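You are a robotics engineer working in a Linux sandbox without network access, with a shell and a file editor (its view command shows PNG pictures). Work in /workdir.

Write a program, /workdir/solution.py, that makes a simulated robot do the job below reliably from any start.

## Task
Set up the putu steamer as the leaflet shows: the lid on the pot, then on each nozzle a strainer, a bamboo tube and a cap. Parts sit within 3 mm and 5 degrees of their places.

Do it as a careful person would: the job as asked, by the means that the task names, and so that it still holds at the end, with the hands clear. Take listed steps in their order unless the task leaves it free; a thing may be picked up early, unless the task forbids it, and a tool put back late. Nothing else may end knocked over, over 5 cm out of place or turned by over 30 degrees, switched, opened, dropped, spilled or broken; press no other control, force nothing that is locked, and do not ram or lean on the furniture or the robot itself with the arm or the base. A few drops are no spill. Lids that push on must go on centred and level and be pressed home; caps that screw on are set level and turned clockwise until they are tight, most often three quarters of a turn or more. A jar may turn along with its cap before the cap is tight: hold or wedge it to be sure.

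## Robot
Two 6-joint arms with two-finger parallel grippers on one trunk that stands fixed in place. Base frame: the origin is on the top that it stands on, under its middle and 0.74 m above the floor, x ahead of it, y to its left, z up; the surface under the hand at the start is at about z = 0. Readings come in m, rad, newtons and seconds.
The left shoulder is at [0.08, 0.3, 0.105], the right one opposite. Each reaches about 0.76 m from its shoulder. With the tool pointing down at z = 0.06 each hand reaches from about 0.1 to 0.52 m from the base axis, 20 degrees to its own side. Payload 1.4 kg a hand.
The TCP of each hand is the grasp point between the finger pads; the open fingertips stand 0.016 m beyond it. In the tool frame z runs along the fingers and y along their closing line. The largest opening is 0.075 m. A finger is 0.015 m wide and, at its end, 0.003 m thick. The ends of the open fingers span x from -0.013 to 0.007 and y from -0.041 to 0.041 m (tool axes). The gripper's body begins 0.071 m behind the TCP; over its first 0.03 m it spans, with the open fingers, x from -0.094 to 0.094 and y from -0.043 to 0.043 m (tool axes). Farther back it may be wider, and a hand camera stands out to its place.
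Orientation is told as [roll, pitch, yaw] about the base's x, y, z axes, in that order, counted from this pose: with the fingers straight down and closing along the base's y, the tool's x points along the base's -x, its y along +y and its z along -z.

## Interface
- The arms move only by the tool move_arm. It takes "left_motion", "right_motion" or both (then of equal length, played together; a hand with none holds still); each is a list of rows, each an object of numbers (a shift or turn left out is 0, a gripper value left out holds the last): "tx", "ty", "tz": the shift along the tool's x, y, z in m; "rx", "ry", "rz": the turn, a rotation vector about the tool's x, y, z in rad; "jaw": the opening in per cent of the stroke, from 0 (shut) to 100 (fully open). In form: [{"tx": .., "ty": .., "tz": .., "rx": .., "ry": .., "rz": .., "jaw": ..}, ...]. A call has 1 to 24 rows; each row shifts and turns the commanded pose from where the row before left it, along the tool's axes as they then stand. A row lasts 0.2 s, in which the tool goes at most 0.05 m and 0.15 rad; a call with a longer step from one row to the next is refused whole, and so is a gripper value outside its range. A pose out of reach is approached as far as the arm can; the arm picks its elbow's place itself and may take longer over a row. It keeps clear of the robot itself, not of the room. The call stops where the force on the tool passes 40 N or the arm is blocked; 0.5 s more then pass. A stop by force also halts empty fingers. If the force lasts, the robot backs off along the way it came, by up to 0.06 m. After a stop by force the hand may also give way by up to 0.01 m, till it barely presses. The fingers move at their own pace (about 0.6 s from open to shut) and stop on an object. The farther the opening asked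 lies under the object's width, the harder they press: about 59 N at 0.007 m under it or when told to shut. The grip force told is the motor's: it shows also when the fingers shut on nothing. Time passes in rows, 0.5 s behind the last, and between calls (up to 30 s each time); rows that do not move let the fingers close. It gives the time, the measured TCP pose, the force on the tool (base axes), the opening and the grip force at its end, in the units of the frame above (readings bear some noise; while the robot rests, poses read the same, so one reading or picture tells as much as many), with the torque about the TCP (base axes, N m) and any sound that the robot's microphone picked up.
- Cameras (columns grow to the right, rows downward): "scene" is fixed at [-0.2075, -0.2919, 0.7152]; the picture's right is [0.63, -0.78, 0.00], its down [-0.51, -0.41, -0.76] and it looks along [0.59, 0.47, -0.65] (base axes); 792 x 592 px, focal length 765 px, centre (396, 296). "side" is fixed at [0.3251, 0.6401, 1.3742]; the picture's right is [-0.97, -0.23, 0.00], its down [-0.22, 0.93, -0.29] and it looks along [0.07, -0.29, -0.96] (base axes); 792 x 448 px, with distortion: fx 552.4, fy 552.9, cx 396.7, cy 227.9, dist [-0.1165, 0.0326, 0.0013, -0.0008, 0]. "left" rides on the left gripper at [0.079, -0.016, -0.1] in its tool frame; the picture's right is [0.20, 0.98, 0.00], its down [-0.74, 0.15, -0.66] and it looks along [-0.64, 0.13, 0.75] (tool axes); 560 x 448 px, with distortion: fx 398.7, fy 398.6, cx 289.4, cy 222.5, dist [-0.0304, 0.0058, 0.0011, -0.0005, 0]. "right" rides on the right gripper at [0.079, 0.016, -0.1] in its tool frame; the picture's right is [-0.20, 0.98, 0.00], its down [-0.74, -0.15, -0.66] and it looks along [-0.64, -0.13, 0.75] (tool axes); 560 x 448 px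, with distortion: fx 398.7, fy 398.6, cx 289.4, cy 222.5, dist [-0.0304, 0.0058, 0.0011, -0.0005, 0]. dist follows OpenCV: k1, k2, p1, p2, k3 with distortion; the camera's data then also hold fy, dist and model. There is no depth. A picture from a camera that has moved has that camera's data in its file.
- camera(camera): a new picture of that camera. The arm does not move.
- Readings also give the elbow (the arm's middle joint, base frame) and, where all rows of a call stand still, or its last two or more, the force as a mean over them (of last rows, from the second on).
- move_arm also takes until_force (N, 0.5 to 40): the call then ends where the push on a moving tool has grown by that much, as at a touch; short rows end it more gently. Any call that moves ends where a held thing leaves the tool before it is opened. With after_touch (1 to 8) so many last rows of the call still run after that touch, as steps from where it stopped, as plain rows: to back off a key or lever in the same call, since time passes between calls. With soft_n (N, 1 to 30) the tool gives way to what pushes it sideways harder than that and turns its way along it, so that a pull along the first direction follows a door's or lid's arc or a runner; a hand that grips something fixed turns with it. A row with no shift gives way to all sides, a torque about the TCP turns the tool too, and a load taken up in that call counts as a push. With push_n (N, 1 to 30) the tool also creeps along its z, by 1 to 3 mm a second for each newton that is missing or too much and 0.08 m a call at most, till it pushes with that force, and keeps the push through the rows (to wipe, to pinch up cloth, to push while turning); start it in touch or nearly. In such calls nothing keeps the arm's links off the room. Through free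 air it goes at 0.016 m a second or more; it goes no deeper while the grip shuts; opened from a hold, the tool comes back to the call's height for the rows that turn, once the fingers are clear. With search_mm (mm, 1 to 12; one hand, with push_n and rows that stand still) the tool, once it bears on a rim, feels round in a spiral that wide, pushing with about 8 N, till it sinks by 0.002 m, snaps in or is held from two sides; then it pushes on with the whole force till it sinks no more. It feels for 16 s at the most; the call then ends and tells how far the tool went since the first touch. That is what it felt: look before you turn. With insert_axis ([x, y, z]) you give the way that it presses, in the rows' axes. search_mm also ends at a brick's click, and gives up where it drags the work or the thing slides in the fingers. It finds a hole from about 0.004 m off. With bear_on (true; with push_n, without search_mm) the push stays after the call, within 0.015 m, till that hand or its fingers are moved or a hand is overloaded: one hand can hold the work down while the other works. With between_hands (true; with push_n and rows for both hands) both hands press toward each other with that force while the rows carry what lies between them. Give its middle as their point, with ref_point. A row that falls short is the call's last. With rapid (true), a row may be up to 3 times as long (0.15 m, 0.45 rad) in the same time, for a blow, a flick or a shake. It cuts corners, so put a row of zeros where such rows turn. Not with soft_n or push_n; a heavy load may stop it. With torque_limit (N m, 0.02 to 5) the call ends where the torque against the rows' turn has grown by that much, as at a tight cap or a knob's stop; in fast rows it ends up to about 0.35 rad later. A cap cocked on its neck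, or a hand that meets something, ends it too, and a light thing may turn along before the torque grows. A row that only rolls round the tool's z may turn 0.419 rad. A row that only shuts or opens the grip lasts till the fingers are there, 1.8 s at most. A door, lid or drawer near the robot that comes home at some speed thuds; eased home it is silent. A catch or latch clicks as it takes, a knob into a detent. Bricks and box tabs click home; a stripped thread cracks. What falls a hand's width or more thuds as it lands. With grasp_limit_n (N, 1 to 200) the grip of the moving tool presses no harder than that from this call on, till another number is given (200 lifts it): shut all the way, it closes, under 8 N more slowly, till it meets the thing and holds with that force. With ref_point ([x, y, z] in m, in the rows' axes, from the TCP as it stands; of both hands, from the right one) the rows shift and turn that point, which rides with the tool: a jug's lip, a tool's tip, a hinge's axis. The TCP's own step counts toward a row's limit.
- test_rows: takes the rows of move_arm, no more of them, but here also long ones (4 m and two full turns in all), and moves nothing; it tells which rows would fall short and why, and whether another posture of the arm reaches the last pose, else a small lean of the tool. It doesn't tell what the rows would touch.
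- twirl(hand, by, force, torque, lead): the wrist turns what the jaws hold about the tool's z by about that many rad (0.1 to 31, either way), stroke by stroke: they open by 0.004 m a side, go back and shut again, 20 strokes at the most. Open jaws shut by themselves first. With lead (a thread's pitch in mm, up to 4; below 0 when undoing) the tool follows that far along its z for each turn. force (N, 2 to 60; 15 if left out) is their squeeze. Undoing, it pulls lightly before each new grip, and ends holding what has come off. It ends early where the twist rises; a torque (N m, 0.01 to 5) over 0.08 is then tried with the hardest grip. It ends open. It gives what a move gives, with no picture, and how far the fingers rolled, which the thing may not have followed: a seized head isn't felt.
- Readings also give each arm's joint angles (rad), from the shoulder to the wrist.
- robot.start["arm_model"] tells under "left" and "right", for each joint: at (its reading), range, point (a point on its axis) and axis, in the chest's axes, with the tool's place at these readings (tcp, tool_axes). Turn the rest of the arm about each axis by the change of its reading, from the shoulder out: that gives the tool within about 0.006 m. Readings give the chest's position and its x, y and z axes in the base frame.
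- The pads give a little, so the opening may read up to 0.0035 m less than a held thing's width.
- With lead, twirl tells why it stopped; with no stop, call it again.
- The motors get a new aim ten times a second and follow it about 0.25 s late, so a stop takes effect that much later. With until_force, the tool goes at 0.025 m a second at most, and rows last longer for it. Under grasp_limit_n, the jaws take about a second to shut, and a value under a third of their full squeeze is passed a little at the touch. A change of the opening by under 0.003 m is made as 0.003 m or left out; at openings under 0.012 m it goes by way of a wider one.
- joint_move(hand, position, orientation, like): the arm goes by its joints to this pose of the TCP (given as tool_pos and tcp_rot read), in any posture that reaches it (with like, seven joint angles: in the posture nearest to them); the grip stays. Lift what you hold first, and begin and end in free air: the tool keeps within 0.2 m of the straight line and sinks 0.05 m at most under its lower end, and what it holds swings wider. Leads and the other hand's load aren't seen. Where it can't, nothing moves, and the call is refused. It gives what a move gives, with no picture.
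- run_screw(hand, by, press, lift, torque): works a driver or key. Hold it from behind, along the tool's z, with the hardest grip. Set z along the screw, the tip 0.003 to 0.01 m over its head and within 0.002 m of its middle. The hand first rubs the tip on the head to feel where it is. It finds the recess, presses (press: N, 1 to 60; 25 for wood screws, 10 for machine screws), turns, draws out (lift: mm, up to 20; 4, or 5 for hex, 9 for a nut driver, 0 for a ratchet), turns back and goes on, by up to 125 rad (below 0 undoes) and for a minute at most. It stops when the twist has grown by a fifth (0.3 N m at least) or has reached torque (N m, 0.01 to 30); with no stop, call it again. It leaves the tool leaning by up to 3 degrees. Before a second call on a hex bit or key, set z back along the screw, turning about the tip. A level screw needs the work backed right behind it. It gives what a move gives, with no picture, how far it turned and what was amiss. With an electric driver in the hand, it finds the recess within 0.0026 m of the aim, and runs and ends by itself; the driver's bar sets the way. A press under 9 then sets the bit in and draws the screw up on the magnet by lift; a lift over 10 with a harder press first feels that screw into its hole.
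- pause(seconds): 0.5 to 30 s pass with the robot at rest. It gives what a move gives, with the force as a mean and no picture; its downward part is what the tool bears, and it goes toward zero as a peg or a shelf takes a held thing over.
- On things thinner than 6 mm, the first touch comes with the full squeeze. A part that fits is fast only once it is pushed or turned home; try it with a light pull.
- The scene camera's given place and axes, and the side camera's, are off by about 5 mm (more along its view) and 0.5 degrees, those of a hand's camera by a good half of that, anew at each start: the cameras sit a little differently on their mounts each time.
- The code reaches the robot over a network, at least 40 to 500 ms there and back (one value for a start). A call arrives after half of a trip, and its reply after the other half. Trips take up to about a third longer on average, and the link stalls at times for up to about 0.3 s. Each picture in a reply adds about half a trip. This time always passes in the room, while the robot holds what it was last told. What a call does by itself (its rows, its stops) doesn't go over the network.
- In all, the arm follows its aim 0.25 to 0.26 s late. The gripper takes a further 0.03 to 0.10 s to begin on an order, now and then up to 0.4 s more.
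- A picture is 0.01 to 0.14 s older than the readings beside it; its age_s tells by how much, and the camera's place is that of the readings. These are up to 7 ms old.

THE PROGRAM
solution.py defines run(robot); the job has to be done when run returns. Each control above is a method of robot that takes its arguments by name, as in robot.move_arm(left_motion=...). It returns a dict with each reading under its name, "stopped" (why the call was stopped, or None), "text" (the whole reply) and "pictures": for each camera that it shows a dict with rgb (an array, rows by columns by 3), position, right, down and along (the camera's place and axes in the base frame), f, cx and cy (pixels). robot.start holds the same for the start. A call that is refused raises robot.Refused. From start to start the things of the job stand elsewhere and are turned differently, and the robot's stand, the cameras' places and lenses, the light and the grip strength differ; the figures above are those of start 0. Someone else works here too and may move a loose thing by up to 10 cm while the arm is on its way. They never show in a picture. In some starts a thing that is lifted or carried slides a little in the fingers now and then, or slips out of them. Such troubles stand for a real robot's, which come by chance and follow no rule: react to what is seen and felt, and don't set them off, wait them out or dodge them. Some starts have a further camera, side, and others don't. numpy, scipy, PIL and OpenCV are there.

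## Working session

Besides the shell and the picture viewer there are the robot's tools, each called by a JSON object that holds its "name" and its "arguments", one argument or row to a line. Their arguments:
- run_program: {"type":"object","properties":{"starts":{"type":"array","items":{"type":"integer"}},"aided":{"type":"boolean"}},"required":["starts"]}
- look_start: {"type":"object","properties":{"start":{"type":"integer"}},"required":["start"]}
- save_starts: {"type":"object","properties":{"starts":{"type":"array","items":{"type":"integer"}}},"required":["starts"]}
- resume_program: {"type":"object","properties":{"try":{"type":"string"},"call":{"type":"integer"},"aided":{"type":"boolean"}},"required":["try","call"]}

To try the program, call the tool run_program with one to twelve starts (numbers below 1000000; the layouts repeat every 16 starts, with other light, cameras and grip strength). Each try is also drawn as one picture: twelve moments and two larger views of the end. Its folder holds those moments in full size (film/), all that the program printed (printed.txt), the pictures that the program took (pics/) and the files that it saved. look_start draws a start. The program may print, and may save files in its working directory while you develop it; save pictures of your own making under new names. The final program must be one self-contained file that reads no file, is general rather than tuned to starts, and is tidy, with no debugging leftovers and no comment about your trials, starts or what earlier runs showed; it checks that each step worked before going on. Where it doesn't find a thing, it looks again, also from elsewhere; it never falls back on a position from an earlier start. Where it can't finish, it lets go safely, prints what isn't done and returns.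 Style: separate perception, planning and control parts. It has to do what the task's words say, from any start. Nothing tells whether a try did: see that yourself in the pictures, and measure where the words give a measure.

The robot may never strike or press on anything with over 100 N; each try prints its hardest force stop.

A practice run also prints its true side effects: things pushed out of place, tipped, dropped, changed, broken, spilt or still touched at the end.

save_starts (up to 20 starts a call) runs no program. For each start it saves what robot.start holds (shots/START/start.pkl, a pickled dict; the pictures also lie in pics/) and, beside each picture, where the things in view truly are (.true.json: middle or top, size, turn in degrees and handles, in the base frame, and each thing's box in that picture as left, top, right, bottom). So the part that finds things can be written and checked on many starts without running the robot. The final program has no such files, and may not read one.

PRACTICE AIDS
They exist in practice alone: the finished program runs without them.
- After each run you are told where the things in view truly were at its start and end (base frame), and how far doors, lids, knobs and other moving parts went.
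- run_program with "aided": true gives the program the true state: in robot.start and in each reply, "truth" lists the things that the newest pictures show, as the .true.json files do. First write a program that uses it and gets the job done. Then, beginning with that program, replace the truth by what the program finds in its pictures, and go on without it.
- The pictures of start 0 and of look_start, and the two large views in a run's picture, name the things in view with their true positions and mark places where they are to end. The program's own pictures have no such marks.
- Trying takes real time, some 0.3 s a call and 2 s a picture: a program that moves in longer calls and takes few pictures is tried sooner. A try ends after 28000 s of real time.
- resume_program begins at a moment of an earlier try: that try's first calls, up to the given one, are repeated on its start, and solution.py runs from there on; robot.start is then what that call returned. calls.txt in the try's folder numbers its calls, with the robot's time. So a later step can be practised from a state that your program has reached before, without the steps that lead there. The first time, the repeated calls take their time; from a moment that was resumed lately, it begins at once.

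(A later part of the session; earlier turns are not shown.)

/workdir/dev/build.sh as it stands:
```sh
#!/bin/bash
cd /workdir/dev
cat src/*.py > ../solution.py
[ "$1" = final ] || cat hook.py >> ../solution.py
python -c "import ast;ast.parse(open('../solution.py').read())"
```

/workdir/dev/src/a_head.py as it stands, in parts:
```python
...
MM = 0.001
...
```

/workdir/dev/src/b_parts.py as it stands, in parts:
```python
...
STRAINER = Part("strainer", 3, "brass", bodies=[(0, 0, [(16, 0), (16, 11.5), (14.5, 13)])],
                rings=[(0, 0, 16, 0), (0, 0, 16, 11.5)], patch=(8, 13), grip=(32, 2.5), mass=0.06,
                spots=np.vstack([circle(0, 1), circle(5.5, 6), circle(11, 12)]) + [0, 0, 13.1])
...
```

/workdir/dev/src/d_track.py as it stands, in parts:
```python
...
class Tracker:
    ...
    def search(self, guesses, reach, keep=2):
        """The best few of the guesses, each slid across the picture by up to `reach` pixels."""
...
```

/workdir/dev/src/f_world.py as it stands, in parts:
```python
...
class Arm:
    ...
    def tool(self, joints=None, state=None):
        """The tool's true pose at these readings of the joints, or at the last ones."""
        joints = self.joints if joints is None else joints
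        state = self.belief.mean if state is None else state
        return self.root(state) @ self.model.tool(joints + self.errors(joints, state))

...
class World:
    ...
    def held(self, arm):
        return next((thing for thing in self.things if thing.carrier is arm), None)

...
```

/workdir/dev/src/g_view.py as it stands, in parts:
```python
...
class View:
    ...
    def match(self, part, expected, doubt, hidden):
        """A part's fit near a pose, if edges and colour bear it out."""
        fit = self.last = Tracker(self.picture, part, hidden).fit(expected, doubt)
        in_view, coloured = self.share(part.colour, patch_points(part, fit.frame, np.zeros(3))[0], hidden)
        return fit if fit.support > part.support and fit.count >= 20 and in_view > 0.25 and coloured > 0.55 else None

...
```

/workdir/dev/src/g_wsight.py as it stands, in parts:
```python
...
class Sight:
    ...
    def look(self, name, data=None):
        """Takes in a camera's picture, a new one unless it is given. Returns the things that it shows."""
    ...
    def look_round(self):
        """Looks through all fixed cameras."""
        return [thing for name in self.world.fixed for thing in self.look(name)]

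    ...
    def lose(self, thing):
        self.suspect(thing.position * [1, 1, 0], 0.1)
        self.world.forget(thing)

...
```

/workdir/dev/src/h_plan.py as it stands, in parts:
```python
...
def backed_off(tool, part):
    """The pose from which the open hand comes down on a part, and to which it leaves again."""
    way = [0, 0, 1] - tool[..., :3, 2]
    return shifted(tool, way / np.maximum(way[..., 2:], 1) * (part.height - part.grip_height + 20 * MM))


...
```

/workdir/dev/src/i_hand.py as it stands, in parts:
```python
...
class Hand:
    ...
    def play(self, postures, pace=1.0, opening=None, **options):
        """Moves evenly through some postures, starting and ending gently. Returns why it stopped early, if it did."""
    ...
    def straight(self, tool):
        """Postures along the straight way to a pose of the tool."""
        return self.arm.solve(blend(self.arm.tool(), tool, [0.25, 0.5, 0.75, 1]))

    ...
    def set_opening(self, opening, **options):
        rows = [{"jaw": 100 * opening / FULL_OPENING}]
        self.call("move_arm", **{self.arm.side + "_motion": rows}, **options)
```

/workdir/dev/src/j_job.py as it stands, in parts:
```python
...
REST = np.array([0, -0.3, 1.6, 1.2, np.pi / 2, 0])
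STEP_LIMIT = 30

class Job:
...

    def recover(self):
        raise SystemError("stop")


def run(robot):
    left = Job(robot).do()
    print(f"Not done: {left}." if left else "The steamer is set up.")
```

```bash
cd /workdir; cut -c1-250 runs/008_start0/log.txt | head -190
```

```text
begin (cpu 0)
  #1 scene c0 2.7s NEW:lid[0.61 0.29 0.00][6 -6 -1] NEW:pot[0.36 0.13 0.00][-2 7 -1] NEW:tub[0.28 0.30 0.00][3 10 0] NEW:tub[0.46 -0.02 0.00][-1 9 0] NEW:tub[0.17 -0.03 0.00][-3 9 0] NEW:cap[0.20 0.25 0.00][1 10 0] NEW:cap[0.24 -0.10 0.00][3 12 0] NE
  #2 side c0 1.4s lid:0.75[6 -6 -1] pot:0.95[-2 7 -1] tub:0.78[3 10 0] tub:0.71[-1 9 0] tub:0.68[-3 9 0] cap:0.59[3 12 0] cap:0.59[0 10 0] NEW:str[0.54 0.45 0.00][-3 4 -0] NEW:str[0.44 0.42 0.00][-3 3 -0]
  #3 left c0 0.9s lid:0.75[-10 -6 -1] NEW:str[0.41 0.33 0.00][-10 -1 -0] NEW:str[0.44 0.42 0.00][-8 -2 -0] DEL:str[0.42 0.34 0.00] DEL:str[0.44 0.42 0.00]
  #4 right c0 0.4s cap:HIDDEN0.97
    c1 6s l j0 at[388.0 295.0 110.5] t-4 err F[-0 -0 -0] gap75.0 
    c2 9s l m8 at[371.5 295.3 199.4] t13 err[-0.2 0.2 -3.1] F[1 -1 -1] gap75.0 
  #5 left c3 1.0s lid:0.76[-14 0 -1] pot:HIDDEN0.62 str:1.00[-15 -1 -1] str:0.91s19[-15 0 -0] str:0.93s19[-15 -0 -0]
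    c4 11s r j0 at[390.9 -296.5 111.8] t-5 err F[-0 1 0] gap75.0 
    c5 14s r m8 at[374.8 -296.6 203.5] t12 err[1.1 0.0 -1.3] F[3 0 1] gap75.0 
  #6 right c6 0.3s
rest (cpu 7)
    c7 18s r m9 at[328.9 -298.9 254.3] t35 err[0.1 1.1 -0.1] F[0 -0 2] gap75.0 
  #7 scene c8 1.3s lid:0.74[-12 5 -1] pot:0.76[-2 7 -1] tub:0.82[3 10 0] tub:0.79[-1 9 0] tub:0.79[-3 9 0] cap:0.65[1 10 0] cap:0.75[3 12 0] str:0.99[-15 4 -1] str:0.98[-14 3 -0] str:0.92[-15 3 -0]
  #8 side c9 0.8s lid:0.73[-12 2 -1] pot:0.97[-2 7 -1] tub:0.66[3 10 0] tub:0.68[-1 9 0] tub:0.74[-3 9 0] cap:0.58[1 10 0] cap:0.58[3 12 0] cap:0.49[0 10 0] str:0.98[-13 1 -1] str:0.98[-13 1 -0]
survey (cpu 9)
    c10 26s l m20 at[211.0 51.4 158.0] t8 err[1.0 1.1 0.4] F[0 1 1] gap75.0 
  #9 left c11 0.9s pot:0.87[-8 1 -0] tub:0.82[-7 1 -0] tub:0.92[-7 -1 -0] cap:0.78[-6 -1 0] cap:0.80[-5 -1 0]
    c12 32s l m17 at[220.1 181.1 138.1] t-0 err[0.2 -1.6 -1.3] F[1 -0 1] gap75.0 
  #10 left c13 0.6s pot:0.88[-10 0 -0] tub:0.85[-11 1 -0] cap:0.81[-11 -1 -0] str:0.99[-13 2 -0]
    c14 38s l m19 at[267.3 294.4 154.1] t-3 err[0.6 -1.2 0.1] F[0 0 0] gap75.0 
  #11 left c15 0.3s pot:0.80[-10 0 -0] tub:0.79[-11 0 -0] cap:0.73[-10 -1 -0] str:0.92s19[-11 2 -0]
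fill lid (cpu 12)
  #12 scene c16 0.3s lid:0.74[-10 3 -1] pot:0.72x20[-10 0 -1] tub:0.81[-11 0 0] tub:0.78[-8 1 0] tub:0.79[-8 -2 0] cap:0.67[-10 -1 -0] cap:0.73[-7 -1 -0] str:0.98[-11 2 -0]
  #13 side c17 0.3s lid:0.73[-10 1 -1] tub:0.65x26[-10 -2 0] tub:0.70[-8 -1 0] tub:0.66[-8 -3 0] cap:0.65[-10 -3 -0] cap:0.60[-7 -2 -0] cap:0.48[-7 -2 -0] str:0.98[-11 0 -1] str:0.93[-11 -0 -0] str:0.98[-11 0 -0]
switch_to (cpu 13)
take lid[0.592 0.299 -0.000] (cpu 13)
    c18 46s l m22 at[580.3 298.5 75.8] t20 err[0.2 -0.7 1.9] F[-3 1 -1] gap48.0 
  #14 left c19 0.2s lid:0.78[-9 1 -1]
    c20 49s l m4 at[580.5 297.6 76.2] t20 err[-0.0 -1.0 2.1] F[-3 -0 -1] gap48.0 
    c21 52s l m8 at[587.5 298.9 34.8] t20 err[-0.4 -0.1 -0.3] F[2 -0 1] gap48.0 
  #15 left c22 0.2s lid:0.76[-9 1 -1]
    c23 54s l m4 at[587.9 298.5 32.4] t20 err[0.2 -0.1 0.2] F[1 -0 0] gap48.0 
    c24 56s l m1 at[587.8 298.4 32.2] t20 err[0.1 -0.2 0.1] F[0 -1 -1] gap23.4 
    c25 59s l m11 at[588.9 298.4 58.3] t20 err[1.2 -0.2 1.4] F[-2 -0 -5] gap23.4 
  #16 left c26 0.3s lid*:0.72[-11 1 -0]t1
  #17 scene c27 0.3s lid*:0.75[-11 1 1]t1 pot:0.72[-9 -2 -1] tub:0.75[-10 -2 0] tub:0.78[-8 -1 0] tub:0.79[-8 -3 0] cap:0.66[-10 -3 0] cap:0.74[-7 -2 -0] str:0.91[-11 0 -1] str:0.98[-10 -0 -0] str:0.94[-11 0 -1]
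  #18 side c28 0.3s lid*:0.78[-10 1 0]t1 tub:0.68[-8 -1 0] tub:0.66[-8 -3 0] cap:0.57[-7 -2 -0] cap:0.52[-6 -2 -0] str:0.98[-11 0 -1] str:0.88[-10 -0 -0] str:0.98[-11 0 -1]
put lid[0.595 0.299 0.026] seatNone (cpu 14)
    c29 65s l m14 at[495.4 201.0 157.5] t20 err[2.0 1.6 -2.8] F[1 -0 -4] gap23.4 
    c30 69s l m14 at[353.3 127.4 121.6] t20 err[0.5 1.7 -1.6] F[0 -1 -4] gap23.4 
  #19 left c31 0.7s lid*:0.72[-11 -2 -1]
  #20 scene c32 0.4s lid*:0.68[-9 -2 0] tub:0.79[-10 -2 0] tub:0.77[-8 -1 0] tub:0.80[-8 -3 0] cap:0.68[-10 -3 0] cap:0.73[-7 -2 -0] str:0.98[-11 0 -1] str:0.98[-11 0 -1]
  #21 side c33 0.3s lid*:0.75x22[-9 1 -1] tub:0.73[-10 0 0] tub:0.61[-7 -2 0] cap:0.66[-10 -1 0] cap:0.61[-6 -1 -0] cap:0.55[-6 1 -0] str:0.98[-12 2 -1] str:0.94[-11 2 -0] str:0.98[-12 2 -0]
    c34 73s l m5 at[353.3 128.1 113.9] t20 err[0.8 0.6 1.8] F[1 -1 -5] gap23.4 
    c35 75s l m4 at[352.9 128.5 112.6] t20 err[0.5 1.1 0.5] F[0 -0 -4] gap23.4 
  #22 left c36 0.7s lid*:0.72[-10 1 -1] tub:HIDDEN0.64
  #23 scene c37 0.3s lid*:0.68[-8 1 -0] tub:0.80[-10 0 0] tub:0.78[-7 1 0] tub:0.79[-7 -2 0] cap:0.68[-10 -1 0] cap:0.71[-6 -1 -0] str:0.98[-12 3 -1] str:0.94[-12 2 -1]
  #24 side c38 0.3s lid*:0.80[-8 1 -1] tub:0.70[-10 0 0] tub:0.58[-7 -1 0] cap:0.65[-10 -1 0] cap:0.57[-6 -0 -0] cap:0.51[-5 1 -0] str:0.98[-12 3 -1] str:0.94[-11 2 -0] str:0.98[-12 2 -0]
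      miss [1.2 0.8 12.9] lean 0.2
    c39 80s l m4 at[353.8 129.0 112.7] t20 err[0.7 1.1 0.5] F[1 -0 -4] gap23.4 
    c40 81s l m4 at[353.1 128.5 110.1] t20 err[0.4 0.6 -2.1] F[1 -0 -4] gap23.4 
    c41 83s l m4 at[352.7 127.8 110.6] t20 err[0.0 -0.1 -1.4] F[1 -1 -5] gap23.4 
    c42 85s l m4 at[352.2 128.1 110.9] t20 err[-0.4 0.3 -1.3] F[0 1 -5] gap23.4 
    c43 86s l m4 at[352.7 127.4 112.9] t20 err[0.2 -0.5 0.9] F[-0 0 -5] gap23.4 
  #25 left c44 0.6s lid*:0.73[-9 1 -0]
  #26 scene c45 0.3s lid*:0.65[-9 1 -0] tub:0.80[-10 0 0] tub:0.79[-7 1 0] tub:0.80[-7 -1 0] cap:0.66[-10 -1 0] cap:0.73[-6 -0 -0] str:0.97[-12 3 -1] str:0.94[-12 2 -0]
  #27 side c46 0.2s lid*:0.78[-9 1 -0] tub:0.72[-10 1 0] tub:0.58[-7 -1 0] cap:0.68[-10 -1 0] cap:0.56[-6 -0 -0] cap:0.53[-5 1 -0] str:0.98[-12 3 -1] str:0.94[-11 2 -0] str:0.98[-12 3 -0]
      miss [0.8 -0.5 13.0] lean 0.2
    c47 91s l m8 at[352.9 127.5 104.7] t21 err[0.2 -0.5 8.0] F[1 1 -2] gap23.4 
  #28 left c48 0.6s lid*:0.70[-9 1 -1]t1
  #29 scene c49 0.3s lid*:0.71[-8 1 -0]t1 tub:0.80[-10 1 0] tub:0.78[-7 2 0] tub:0.78[-7 -1 0] cap:0.67[-10 -1 0] cap:0.74[-6 -0 -0] str:0.97[-12 3 -1] str:0.95[-12 3 -0]
  #30 side c50 0.2s lid*:0.81[-8 1 -0]t1 tub:0.73[-10 1 0] tub:0.62[-7 -1 0] cap:0.63[-10 -1 0] cap:0.65[-6 -0 -0] cap:0.46[-5 1 -0] str:0.98[-12 3 -1] str:0.94[-11 2 -0] str:0.98[-12 3 -0]
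      miss [1.2 -1.1 5.4] lean 0.9
    c51 96s l m6 at[352.6 126.8 112.5] t21 err[-1.1 -0.5 -0.9] F[1 1 -5] gap23.4 
    c52 98s l m4 at[351.9 127.1 113.5] t20 err[-1.2 -1.2 1.7] F[-1 1 -4] gap23.4 
    c53 100s l m4 at[352.2 127.9 114.2] t20 err[-0.8 -0.1 2.1] F[-0 1 -4] gap23.4 
    c54 101s l m4 at[353.2 127.9 112.9] t20 err[0.2 0.2 0.7] F[-1 0 -5] gap23.4 
  #31 left c55 0.5s lid*:0.73[-9 0 -1] tub:HIDDEN0.67
  #32 scene c56 0.4s lid*:0.64[-9 1 -0] tub:0.79[-11 1 0] tub:0.78[-7 2 0] tub:0.80[-7 -1 0] cap:0.70[-10 -1 0] cap:0.74[-6 -0 -0] str:0.97[-12 3 -1] str:0.95[-12 3 -0]
  #33 side c57 0.3s lid*:0.77[-8 1 -0] tub:0.71[-11 1 0] tub:0.66[-7 -1 0] cap:0.68[-10 -1 0] cap:0.62[-6 -0 -0] cap:0.53[-5 2 -0] str:0.98[-12 3 -1] str:0.99[-11 3 -0] str:0.98[-12 3 -0]
      miss [1.0 0.1 13.1] lean 0.4
    c58 106s l m4 at[353.9 128.3 113.0] t20 err[0.8 0.0 0.9] F[-0 0 -4] gap23.4 
    c59 108s l m4 at[353.2 127.2 113.2] t20 err[0.1 -1.0 1.1] F[1 1 -4] gap23.4 
    c60 109s l m4 at[352.7 127.5 111.1] t19 err[-0.3 -0.4 -1.3] F[-1 0 -6] gap23.4 
    c61 111s l m4 at[353.4 127.6 110.8] t20 err[0.6 -0.3 -1.5] F[-1 -1 -5] gap23.4 
    c62 113s l m4 at[353.3 127.7 110.9] t20 err[0.5 -0.2 -1.4] F[0 -1 -5] gap23.4 
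  #34 left c63 0.7s lid*:0.73[-8 2 0] tub:HIDDEN0.71
  #35 scene c64 0.4s lid*:0.65[-8 2 -1] tub:0.79[-10 1 0] tub:0.78[-7 2 0] tub:0.80[-7 -1 0] cap:0.66[-10 -1 0] cap:0.74[-6 0 -0] str:0.97[-12 3 -1] str:0.95[-12 3 -1]
  #36 side c65 0.3s lid*:0.77[-8 2 -1] tub:0.71[-11 1 0] tub:0.63[-7 -1 0] cap:0.63[-10 -1 0] cap:0.58[-6 0 -0] cap:0.51[-5 2 -0] str:0.98[-12 3 -1] str:0.94[-11 3 -0] str:0.98[-12 3 -1]
      miss [0.2 -1.2 10.6] lean 0.1
    c66 117s l m4 at[353.0 128.5 111.3] t20 err[-0.2 0.0 -1.1] F[1 -1 -5] gap23.4 
  #37 left c67 0.6s lid*:0.74[-8 2 0] tub:HIDDEN0.59
  #38 scene c68 0.3s lid*:0.64[-8 2 -0] tub:0.80[-10 1 0] tub:0.78[-7 2 0] tub:0.78[-7 -1 0] cap:0.68[-10 -1 0] cap:0.71[-6 0 -0] str:0.97[-12 3 -1] str:0.95[-12 3 -1]
  #39 side c69 0.3s lid*:0.76[-8 2 -0] tub:0.71[-10 1 0] tub:0.63[-7 -1 0] cap:0.65[-10 -1 0] cap:0.60[-6 0 -0] cap:0.45[-5 2 -0] str:0.98[-12 3 -1] str:0.94[-11 3 -0] str:0.98[-12 3 -1]
      miss [-0.1 -0.2 11.4] lean 0.2
    c70 123s l m8 at[352.5 129.0 100.1] t20 err[-0.7 0.4 2.8] F[0 -0 -3] gap23.4 
  #40 left c71 0.6s lid*:0.74[-9 2 -0] tub:HIDDEN0.83
  #41 scene c72 0.3s lid*:0.70[-9 1 -0] tub:0.77[-10 1 0] tub:0.78[-7 2 0] tub:0.78[-7 -1 0] cap:0.69[-10 -1 0] cap:0.72[-6 0 -0] str:0.98[-12 3 -1] str:0.94[-12 3 -1]
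  #42 side c73 0.3s lid*:0.75[-9 1 -0] tub:0.71[-10 1 0] tub:0.65[-7 -1 0] cap:0.64[-10 -1 -0] cap:0.56[-6 0 -0] cap:0.46[-5 2 -0] str:0.98[-12 3 -1] str:0.89[-11 3 -0] str:0.98[-12 3 -1]
      miss [-0.5 0.3 0.5] lean 0.1
release lid[0.356 0.126 0.067] seatNone (cpu 25)
    c74 128s l m7 at[352.3 128.2 99.9] t20 err[-1.4 -0.1 -1.5] F[-0 -1 -2] gap23.4 
    c75 129s l m1 at[352.5 128.5 100.4] t20 err[-1.2 0.2 -1.0] F[-1 -0 -1] gap36.4 
    c76 132s l m8 at[345.2 133.0 138.8] t20 err[-1.3 -0.1 -3.7] F[-1 0 0] gap36.4 
  #43 left c77 0.4s lid:0.74[-9 1 -0]
      miss [-0.7 -0.1 0.1] lean 0.2
survey (cpu 25)
fill strainer (cpu 25)
  #44 scene c78 0.3s lid:0.70[-9 2 -0] tub:0.79[-10 1 0] tub:0.78[-7 2 0] tub:0.79[-7 -1 0] cap:0.69[-10 -1 -0] cap:0.72[-6 0 -0] str:0.97[-12 3 -1] str:0.98[-11 3 -0]
  #45 side c79 0.3s lid:0.78[-9 2 -0] tub:0.71[-10 1 0] tub:0.69[-7 -1 0] cap:0.65[-10 -0 -0] cap:0.58[-6 0 -0] cap:0.53[-5 2 -0] str:0.98[-12 3 -1] str:0.94[-11 3 -0] str:0.98[-12 3 -1]
switch_to (cpu 28)
take strainer[0.535 0.451 -0.000] (cpu 28)
    c80 141s l m21 at[527.4 447.6 52.1] t15 err[0.8 -1.5 2.0] F[1 -0 0] gap56.4 
  #46 left c81 0.1s str:0.94s19[-13 3 -1]
    c82 144s l m4 at[526.3 447.8 49.9] t15 err[0.3 -2.2 -0.3] F[0 0 1] gap56.4 
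    c83 147s l m7 at[529.6 449.6 26.1] t15 err[-0.2 -1.3 3.5] F[0 -0 1] gap56.4 
  #47 left c84 0.1s str:0.93s19[-13 3 -1]
    c85 149s l m4 at[529.2 448.8 20.9] t15 err[-0.7 -1.5 1.4] F[-1 -1 1] gap56.4 
    c86 151s l m4 at[530.8 449.8 20.7] t15 err[1.2 -0.7 1.3] F[0 0 1] gap56.4 
    c87 153s l m1 at[530.7 450.9 20.0] t15 err[1.1 0.3 0.6] F[1 0 1] gap31.4 
    c88 155s l m8 at[531.8 452.3 48.7] t15 err[1.3 1.0 3.8] F[-1 -1 0] gap31.4 
  #48 left c89 0.2s str*:0.84s19[-14 4 0]
put strainer[0.535 0.453 0.029] seat0 (cpu 29)
    c90 161s l m22 at[361.5 67.8 134.1] t15 err[1.3 0.9 0.8] F[2 -0 1] gap31.1 
  #49 left c91 0.3s lid:0.72[-9 1 -0] str*:0.80s19[-9 2 1]
    c92 164s l m5 at[360.8 67.2 122.6] t15 err[1.3 1.1 0.4] F[0 0 0] gap31.1 
    c93 166s l m4 at[359.0 66.0 121.3] t15 err[-0.4 0.0 -0.9] F[1 0 0] gap31.1 
    c94 168s l m4 at[359.0 66.0 121.4] t15 err[-0.4 0.0 -0.8] F[0 -0 -1] gap31.1 
    c95 169s l m4 at[359.4 65.5 123.1] t15 err[0.0 -0.5 1.0] F[1 -0 -0] gap31.1 
    c96 171s l m4 at[358.6 66.4 123.4] t15 err[-0.7 0.5 1.3] F[-1 1 -1] gap31.1 
  #50 left c97 0.4s lid:0.78[-9 1 -0] tub:HIDDEN0.77 str*:0.72s19[-9 2 1]t1
      miss [0.1 0.2 13.4] lean 0.4
    c98 174s l m8 at[358.8 66.7 110.9] t15 err[-0.7 0.2 3.8] F[1 -1 2] gap31.0 
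  #51 left c99 0.3s lid:0.80[-9 1 -0] tub:HIDDEN0.75 str*:0.69s19[-9 2 1]
      miss [-0.4 0.1 1.2] lean 0.4
release strainer[0.362 0.065 0.091] seat0 (cpu 30)
    c100 176s l m1 at[358.9 66.8 110.9] t15 err[-1.5 0.8 1.9] F[0 -0 1] gap44.0 
    c101 179s l m7 at[355.4 68.9 138.5] t15 err[0.2 0.2 -3.0] F[1 0 -1] gap44.0 
  #52 left c102 0.3s lid:0.76[-9 1 -1] tub:0.77[-8 2 0] str:0.95s19[-9 2 1]
      miss [-0.2 -0.1 1.1] lean 0.3
survey (cpu 31)
fill strainer (cpu 31)
  #53 scene c103 0.4s lid:0.67[-9 2 -0] tub:0.83[-11 1 0] tub:0.74[-7 2 0] tub:0.80[-7 -1 0] cap:0.69[-10 -0 -0] cap:0.71[-6 0 -0] str:0.98[-12 3 -0] str:0.94[-13 3 -0]
  #54 side c104 0.3s lid:0.75[-9 2 -0] tub:0.71[-11 1 0] cap:0.68[-10 -0 -0] str:0.94[-12 3 -0] str:0.98[-13 3 -0]
switch_to (cpu 33)
take strainer[0.430 0.424 0.000] (cpu 33)
    c105 188s l m21 at[423.3 419.3 52.1] t15 err[0.1 -0.2 1.8] F[1 0 -0] gap56.0 
  #55 left c106 0.2s str:0.92s19[-13 3 -0]
    c107 191s l m4 at[422.1 420.5 50.9] t15 err[-0.2 -0.4 0.5] F[-1 -1 0] gap56.0 
    c108 194s l m7 at[427.4 422.8 25.9] t15 err[1.6 0.2 3.0] F[-1 -1 -0] gap56.0 
  #56 left c109 0.2s str:0.89s19[-13 3 -0]
    c110 196s l m4 at[427.3 421.2 21.0] t15 err[1.4 -1.4 1.3] F[4 1 1] gap56.0 
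    c111 198s l m4 at[426.1 422.7 20.0] t15 err[0.2 -0.0 0.3] F[0 0 1] gap56.0 
    c112 200s l m1 at[426.1 422.8 19.6] t15 err[0.2 0.1 -0.1] F[1 0 1] gap31.4 
    c113 202s l m7 at[425.3 423.7 40.7] t14 err[-0.7 0.6 -3.9] F[0 -1 -0] gap31.4 
  #57 left c114 0.3s str*:0.84s19[-13 3 0]t1
put strainer[0.429 0.425 0.021] seat1 (cpu 34)
    c115 208s l m18 at[405.3 165.9 134.8] t16 err[3.0 0.9 2.2] F[1 0 -0] gap31.4 
  #58 left c116 0.3s lid:0.76[-9 2 -1] tub:0.72[-8 2 0] str:HIDDEN0.97 str*:0.86s19[-11 2 2]t1
    c117 210s l m5 at[402.5 165.6 122.2] t15 err[0.5 1.3 0.8] F[1 -0 1] gap31.4 
    c118 212s l m4 at[401.7 164.3 122.1] t15 err[-0.3 0.1 0.7] F[-0 -0 0] gap31.4 
  #59 left c119 0.3s lid:0.82[-9 2 -1] tub:0.75[-8 2 0] str:HIDDEN0.97 str*:0.69s19[-11 2 1]
      miss [0.2 0.1 12.8] lean 0.1
    c120 216s l m8 at[400.9 163.9 110.0] t15 err[-1.3 -0.5 3.5] F[-0 1 2] gap31.4 
  #60 left c121 0.4s lid:0.82[-9 2 -1] tub:HIDDEN0.79 str*:0.72s19[-11 3 1]
      miss [-0.8 -0.5 1.1] lean 0.2
release strainer[0.405 0.163 0.091] seat1 (cpu 36)
    c122 218s l m1 at[401.4 163.6 109.2] t15 err[-1.9 -0.9 0.8] F[1 0 0] gap44.4 
    c123 220s l m7 at[397.1 165.0 135.5] t15 err[-0.4 0.3 -4.1] F[-0 1 -0] gap44.4 
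  #61 left c124 0.5s lid:0.78[-9 2 -1] tub:0.74[-8 2 0] str:0.93[-8 2 -0] str:0.88s19[-11 3 1]
      miss [-0.6 -0.6 1.1] lean 0.3
survey (cpu 36)
fill strainer (cpu 36)
  #62 scene c125 0.4s lid:0.72[-9 2 -1] tub:0.79[-11 1 0] tub:0.78[-8 2 0] tub:0.80[-8 -1 0] cap:0.63[-11 -0 -0] cap:0.73[-7 0 -0] str:0.88[-8 2 -0] str:0.98[-12 3 -0]
  #63 side c126 0.3s tub:0.72[-11 1 0] tub:0.66[-8 -1 0] cap:0.66[-11 -0 -0] cap:0.58[-7 0 -0] cap:0.57[-5 2 -0] str:0.94[-12 3 -0]
switch_to (cpu 38)
take strainer[0.407 0.332 0.000] (cpu 38)
    c127 228s l m16 at[400.6 329.9 52.2] t10 err[0.3 -1.5 2.3] F[1 -1 0] gap56.4 
  #64 left c128 0.1s str:0.90s19[-12 3 -0]
    c129 230s l m4 at[400.1 331.2 51.2] t10 err[-0.2 -0.9 1.1] F[-1 -0 0] gap56.4 
    c130 233s l m7 at[404.1 331.7 25.6] t10 err[1.1 -0.5 2.9] F[1 -0 1] gap56.4 
  #65 left c131 0.2s str:0.91s19[-12 3 -0]
    c132 235s l m4 at[404.3 331.4 21.9] t10 err[1.2 -0.6 2.3] F[-0 0 1] gap56.4 
    c133 237s l m4 at[403.8 331.6 20.6] t10 err[0.6 -0.4 0.9] F[0 -0 0] gap56.4 
    c134 239s l m1 at[402.1 332.0 18.2] t10 err[-1.1 -0.0 -1.6] F[0 -0 -0] gap31.5 
    c135 242s l m7 at[401.1 332.4 38.5] t9 err[-1.1 0.3 -4.8] F[1 0 -1] gap31.5 
  #66 left c136 0.2s str*:0.89s19[-12 4 -0]
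put strainer[0.406 0.333 0.020] seat2 (cpu 39)
    c137 246s l m14 at[297.1 155.6 131.1] t10 err[1.9 0.9 0.2] F[0 1 -3] gap31.5 
  #67 left c138 0.4s lid:0.80[-9 2 -1] str*:0.88s19[-10 2 1]
    c139 249s l m5 at[296.3 155.5 120.9] t10 err[1.3 1.3 0.8] F[1 -1 1] gap31.5 
    c140 251s l m4 at[295.3 153.9 120.7] t10 err[0.3 -0.2 0.6] F[1 -1 0] gap31.5 
    c141 253s l m4 at[294.8 153.1 120.6] t10 err[-0.2 -1.0 0.6] F[1 -1 -1] gap31.5 
    c142 254s l m4 at[294.1 153.8 119.7] t10 err[-0.9 -0.3 -0.5] F[1 -0 -0] gap31.5 
    c143 256s l m4 at[294.8 154.9 120.2] t10 err[-0.1 0.9 0.0] F[0 -1 0] gap31.5 
  #68 left c144 0.3s lid:0.83[-9 2 -1] str*:0.86s19[-11 1 2]
      miss [-0.5 -0.4 12.1] lean 0.1
    c145 259s l m8 at[294.5 155.6 108.8] t11 err[-0.9 0.9 3.8] F[1 0 3] gap31.5 
  #69 left c146 0.3s lid:0.86[-9 2 -1] str*:0.74s19[-10 1 1]
```

View /workdir/runs/008_start0/film.png

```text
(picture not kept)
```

```bash
cd /workdir; grep -v "scene\|side\|survey\|switch\|^    c" runs/008_start0/log.txt | cut -c1-170 | sed -n '62,200p'
```

```text
fill strainer (cpu 36)
take strainer[0.407 0.332 0.000] (cpu 38)
  #64 left c128 0.1s str:0.90s19[-12 3 -0]
  #65 left c131 0.2s str:0.91s19[-12 3 -0]
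  #66 left c136 0.2s str*:0.89s19[-12 4 -0]
put strainer[0.406 0.333 0.020] seat2 (cpu 39)
  #67 left c138 0.4s lid:0.80[-9 2 -1] str*:0.88s19[-10 2 1]
  #68 left c144 0.3s lid:0.83[-9 2 -1] str*:0.86s19[-11 1 2]
      miss [-0.5 -0.4 12.1] lean 0.1
  #69 left c146 0.3s lid:0.86[-9 2 -1] str*:0.74s19[-10 1 1]
      miss [-0.4 0.8 1.2] lean 0.1
release strainer[0.299 0.152 0.091] seat2 (cpu 40)
  #70 left c149 0.5s lid:0.83[-9 2 -1] str:HIDDEN0.93 str:0.88s19[-10 1 1]
      miss [-0.4 0.8 1.4] lean 0.1
fill tube (cpu 41)
take tube[0.163 -0.042 0.000] (cpu 43)
  #73 left c153 0.2s tub:0.86[-8 -1 0] cap:0.84[-7 0 -0]
  #74 left c156 0.2s tub:0.78[-8 -1 0] cap:0.78[-7 -0 -0]
  #75 left c162 0.4s tub*:0.75[-8 -2 1] cap:HIDDEN0.71
put tube[0.163 -0.043 0.021] seat0 (cpu 44)
  #76 left c164 0.4s lid:HIDDEN0.70 tub*:0.74[-9 1 -0]t1 cap:0.84[-6 1 0] str:0.92[-11 2 0]
  #77 left c170 0.3s lid:0.74[-10 1 -1] tub*:0.72[-9 1 -0] str:0.94s12[-11 2 0]
      miss [1.4 0.8 29.0] lean 0.2
  #78 left c174 0.4s lid:0.73[-10 1 -1] tub*:0.72[-8 1 0] cap:HIDDEN0.84 str:0.92s12[-11 2 -0]
      miss [2.1 0.7 30.2] lean 0.3
  #79 left c178 0.4s lid:0.74[-10 1 -1] tub*:0.71[-9 1 -1] cap:HIDDEN0.80 str:0.87s12[-11 2 -0]
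      miss [0.3 0.7 28.4] lean 0.2
  #80 left c180 0.4s lid:0.75[-10 1 -1] tub*:0.72[-8 1 -0] str:0.98[-11 2 -0]
      miss [0.7 -0.1 0.0] lean 0.2
release tube[0.363 0.065 0.078] seat0 (cpu 47)
  #81 left c183 0.5s lid:HIDDEN0.78 tub:HIDDEN0.81 tub:0.77[-8 1 -1] cap:0.82[-6 1 0] str:0.91s18[-11 2 -0]
      miss [1.0 -0.1 -0.7] lean 0.2
fill tube (cpu 47)
take tube[0.269 0.295 0.000] (cpu 49)
  #84 left c187 0.2s lid:HIDDEN0.90 tub:0.82[-12 1 0] str:HIDDEN0.96
  #85 left c190 0.2s tub:0.73[-12 1 0]
  #86 left c194 0.4s lid:HIDDEN0.86 tub*:MISSED0.62x154 str:0.90[-11 2 -0]
  #87 left c195 0.4s lid:HIDDEN0.86 tub*:0.79[-12 1 0]t6 str:0.85[-11 2 -0]
put tube[0.272 0.297 0.005] seat1 (cpu 51)
  #88 left c197 0.3s tub*:0.77[-10 2 -0]t1 tub:0.78[-8 2 -0]
  #89 left c199 0.3s lid:HIDDEN0.79 tub*:0.77[-10 3 0] tub:0.81[-9 2 -0]
      miss [0.9 0.5 28.1] lean 0.2
  #90 left c203 0.3s lid:HIDDEN0.85 tub*:0.76[-9 2 -0] tub:0.81[-9 2 -0]
      miss [0.5 0.0 28.8] lean 0.3
  #91 left c205 0.4s lid:0.82[-10 1 -1] tub*:0.77[-10 2 -0]t1 tub:0.82[-9 2 -0]
      miss [0.9 -0.5 -0.1] lean 0.3
release tube[0.406 0.163 0.078] seat1 (cpu 53)
  #92 left c208 0.3s tub:0.81[-10 1 -1] tub:0.78[-9 2 -0]
      miss [0.4 -0.8 -0.6] lean 0.5
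fill tube (cpu 53)
take tube[0.449 -0.023 0.000] (cpu 54)
  #95 left c212 0.1s tub:0.76[-8 2 0]
  #96 left c215 0.2s tub:0.71[-8 2 0]
  #97 left c220 0.4s tub*:0.73[-8 3 -0]
put tube[0.450 -0.021 0.025] seat2 (cpu 55)
  #98 left c222 0.4s lid:0.88[-10 2 -1] tub:0.88[-10 2 -0] tub*:0.70[-9 0 0] tub:HIDDEN0.74 cap:0.83[-6 2 0]
  #99 left c228 0.4s lid:0.90[-10 2 -1] tub:0.94[-10 2 -0] tub*:0.69[-9 0 -0]t1 cap:0.73[-6 2 0]
      miss [1.4 -0.6 30.8] lean 0.4
  #100 left c232 0.5s lid:0.92[-10 2 -1] tub:0.94[-10 2 -0] tub*:0.68[-9 1 -0] cap:0.82[-6 2 0]
      miss [0.3 0.3 28.7] lean 0.1
  #101 left c234 0.5s lid:0.84[-10 2 -1] tub:HIDDEN0.91 tub*:0.71[-9 1 -0] tub:HIDDEN0.70 cap:HIDDEN0.75
      miss [-0.0 0.3 0.0] lean 0.1
release tube[0.299 0.152 0.078] seat2 (cpu 57)
  #102 left c237 0.4s lid:0.96[-10 2 -1] tub:0.88[-10 2 -0] tub:0.70[-9 1 -0] tub:0.70x25[-8 2 -0] cap:0.79[-6 2 0]
      miss [0.0 0.4 -0.3] lean 0.4
fill cap (cpu 58)
take cap[0.230 -0.108 -0.000] (cpu 60)
  #105 left c241 0.2s cap:0.87[-7 -0 -0] cap:HIDDEN0.80
  #106 left c244 0.1s cap:0.88[-7 -0 -0]
  #107 left c249 0.2s cap*:0.88[-7 -1 -0]t1 cap:0.86[-6 1 0]
put cap[0.231 -0.108 0.018] seat0 (cpu 61)
  #108 left c251 0.2s tub:0.83[-10 1 -0] tub:0.82[-9 1 -0] cap*:0.83[-9 1 0]t1 cap:0.77[-6 1 0]
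  #109 left c257 0.3s tub:0.83[-10 1 -0] tub:0.78[-8 1 -0] cap*:0.82[-9 1 -0] cap:0.81[-6 1 0]
      miss [0.9 0.7 11.9] lean 0.2
  #110 left c263 0.2s tub:0.85[-10 1 -0] tub:0.82[-8 1 -0] cap*:0.80[-9 1 -0] cap:0.84[-6 1 0]
      miss [0.8 0.9 11.3] lean 0.2
  #111 left c267 0.3s tub:0.82[-10 1 -0] tub:0.77[-8 1 -0] cap*:0.80[-10 1 0] cap:0.84[-6 1 0]
      miss [0.9 0.5 12.7] lean 0.3
  #112 left c269 0.2s tub:0.83[-10 1 -0] tub:0.80[-8 1 -0] cap*:0.81[-10 1 -1] cap:0.87[-6 1 0]
      miss [0.9 0.4 12.8] lean 0.3
  #113 left c271 0.3s lid:HIDDEN1.00 tub:0.85[-10 1 -0] tub:HIDDEN0.75 cap*:0.86[-9 1 -0] cap:HIDDEN0.89
      miss [1.1 -0.3 0.3] lean 0.1
release cap[0.364 0.064 0.150] seat0 (cpu 63)
  #114 left c274 0.4s tub:0.86[-10 1 -0] tub:HIDDEN0.81 cap:0.86[-9 1 -0] cap:0.81[-6 1 0]
      miss [0.6 0.2 0.1] lean 0.3
fill cap (cpu 63)
take cap[0.346 -0.197 0.000] (cpu 64)
  #117 left c278 0.1s cap:0.90[-6 1 0]
  #118 left c281 0.1s cap:0.85[-6 1 0]
  #119 left c285 0.2s cap*:0.88[-7 0 0]
put cap[0.347 -0.197 0.020] seat1 (cpu 65)
  #120 left c288 0.2s tub:0.80[-10 1 -0] cap:0.79[-9 1 -0] cap*:0.80[-10 1 -0]
  #121 left c294 0.3s tub:0.89[-10 1 -0] cap:0.90x18[-9 1 -0] cap*:0.78[-9 2 0]t1
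      miss [0.3 0.9 12.3] lean 0.2
  #122 left c296 0.3s tub:0.79x17[-10 1 -0]t1 cap:HIDDEN0.92 cap*:0.81[-10 2 -0]t1
      miss [1.6 -0.2 -0.2] lean 0.1
release cap[0.408 0.162 0.150] seat1 (cpu 66)
  #123 left c299 0.3s cap:0.81[-9 1 -0] cap:0.86[-10 1 -0]
      miss [0.6 0.2 -0.1] lean 0.4
fill cap (cpu 67)
take cap[0.188 0.241 -0.000] (cpu 68)
  #126 left c304 0.2s cap:0.87[-11 -1 -0]
  #127 left c307 0.2s cap:0.83[-11 -1 -0]
  #128 left c311 0.2s cap*:0.85[-11 0 0]
put cap[0.189 0.241 0.023] seat2 (cpu 69)
  #129 left c313 0.5s lid:1.00[-10 1 -1] tub:0.92[-10 1 -0] tub:0.73[-9 1 -0] tub:HIDDEN0.80 cap*:0.83[-10 1 -1] cap:0.93[-9 1 -0] cap:0.87[-10 1 -0]
  #130 left c316 0.4s lid:1.00[-10 1 -1] tub:0.92[-10 1 -0] tub:0.79[-9 1 -0] tub:0.88[-8 1 -0] cap*:0.79[-10 1 -1] cap:0.91[-9 1 -0] cap:0.85[-10 1 -0]
      miss [0.3 0.2 11.8] lean 0.2
  #131 left c318 0.4s lid:0.99[-10 1 -1] tub:0.91[-10 1 -0] tub:HIDDEN0.80 tub:0.89[-8 1 -0] cap*:0.84[-10 -0 -0] cap:0.88[-9 1 -0] cap:0.86[-10 1 -0]
      miss [-0.2 0.3 0.0] lean 0.2
release cap[0.299 0.152 0.150] seat2 (cpu 71)
  #132 left c321 0.5s lid:1.00[-10 1 -1] tub:0.92[-10 1 -0] tub:HIDDEN0.73 tub:HIDDEN0.94 cap:0.82[-9 -0 -0] cap:HIDDEN0.91 cap:0.86[-10 1 -0]
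      miss [-0.1 0.3 0.0] lean 0.3
rest (cpu 71)
```

```bash
cd /workdir/dev; python - <<'E'
f='src/j_job.py'
s=open(f).read()
s=s.replace('''    def recover(self):
        raise SystemError("stop")
''','''    def recover(self):
        """Brings the hand back to free air, empty."""
        hand, arm = self.hand, self.hand.arm
        thing = self.world.held(arm)
        if thing and abs(arm.opening + 1.5 * MM - thing.part.grip_width) < 5 * MM:
            raise SystemError("still held")
        if thing:
            self.sight.lose(thing)
            arm.load = 0.0
        hand.set_opening(max(arm.opening, 0.06))
        hand.play(hand.straight(backed_off(arm.tool(), STRAINER)), 0.3)
        self.sight.look(arm.side)
        self.sight.look_round()
''')
s=s.replace("STEP_LIMIT = 30","STEP_LIMIT = 14")
open(f,'w').write(s)
E
./build.sh
cat > rep.py <<'E'
import sys,glob,re
for d in sorted(glob.glob(f'/workdir/runs/{sys.argv[1]}_*'),key=lambda d:int(d.split('start')[1])):
    L=open(d+'/log.txt').read().split('\n'); P=open(d+'/printed.txt').read()
    t=[l for l in L if l.startswith('    c')]
    print('==',d.split('/')[-1],'placed',P.count('is in its place'),P.strip().split('\n')[-1][:80],'|',t[-1].split()[:2] if t else '','looks',sum(l.startswith('  #') for l in L))
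    last=''
    for i,l in enumerate(L):
        if re.match(r'(take|put|release|survey|rest|relocate|drag|right|stand)',l): last=l.split('(')[0]
        if l.startswith('TROUBLE') or 'Error' in l or re.search(r'\*:(MISSED|GONE|HIDDEN)',l): print('   ',i+1,last,'|',l[:170] if not l.startswith('  #') else l.split()[0]+' '+re.search(r'\S+\*:\S+',l).group(0))
E
```

```text
(no output)
```

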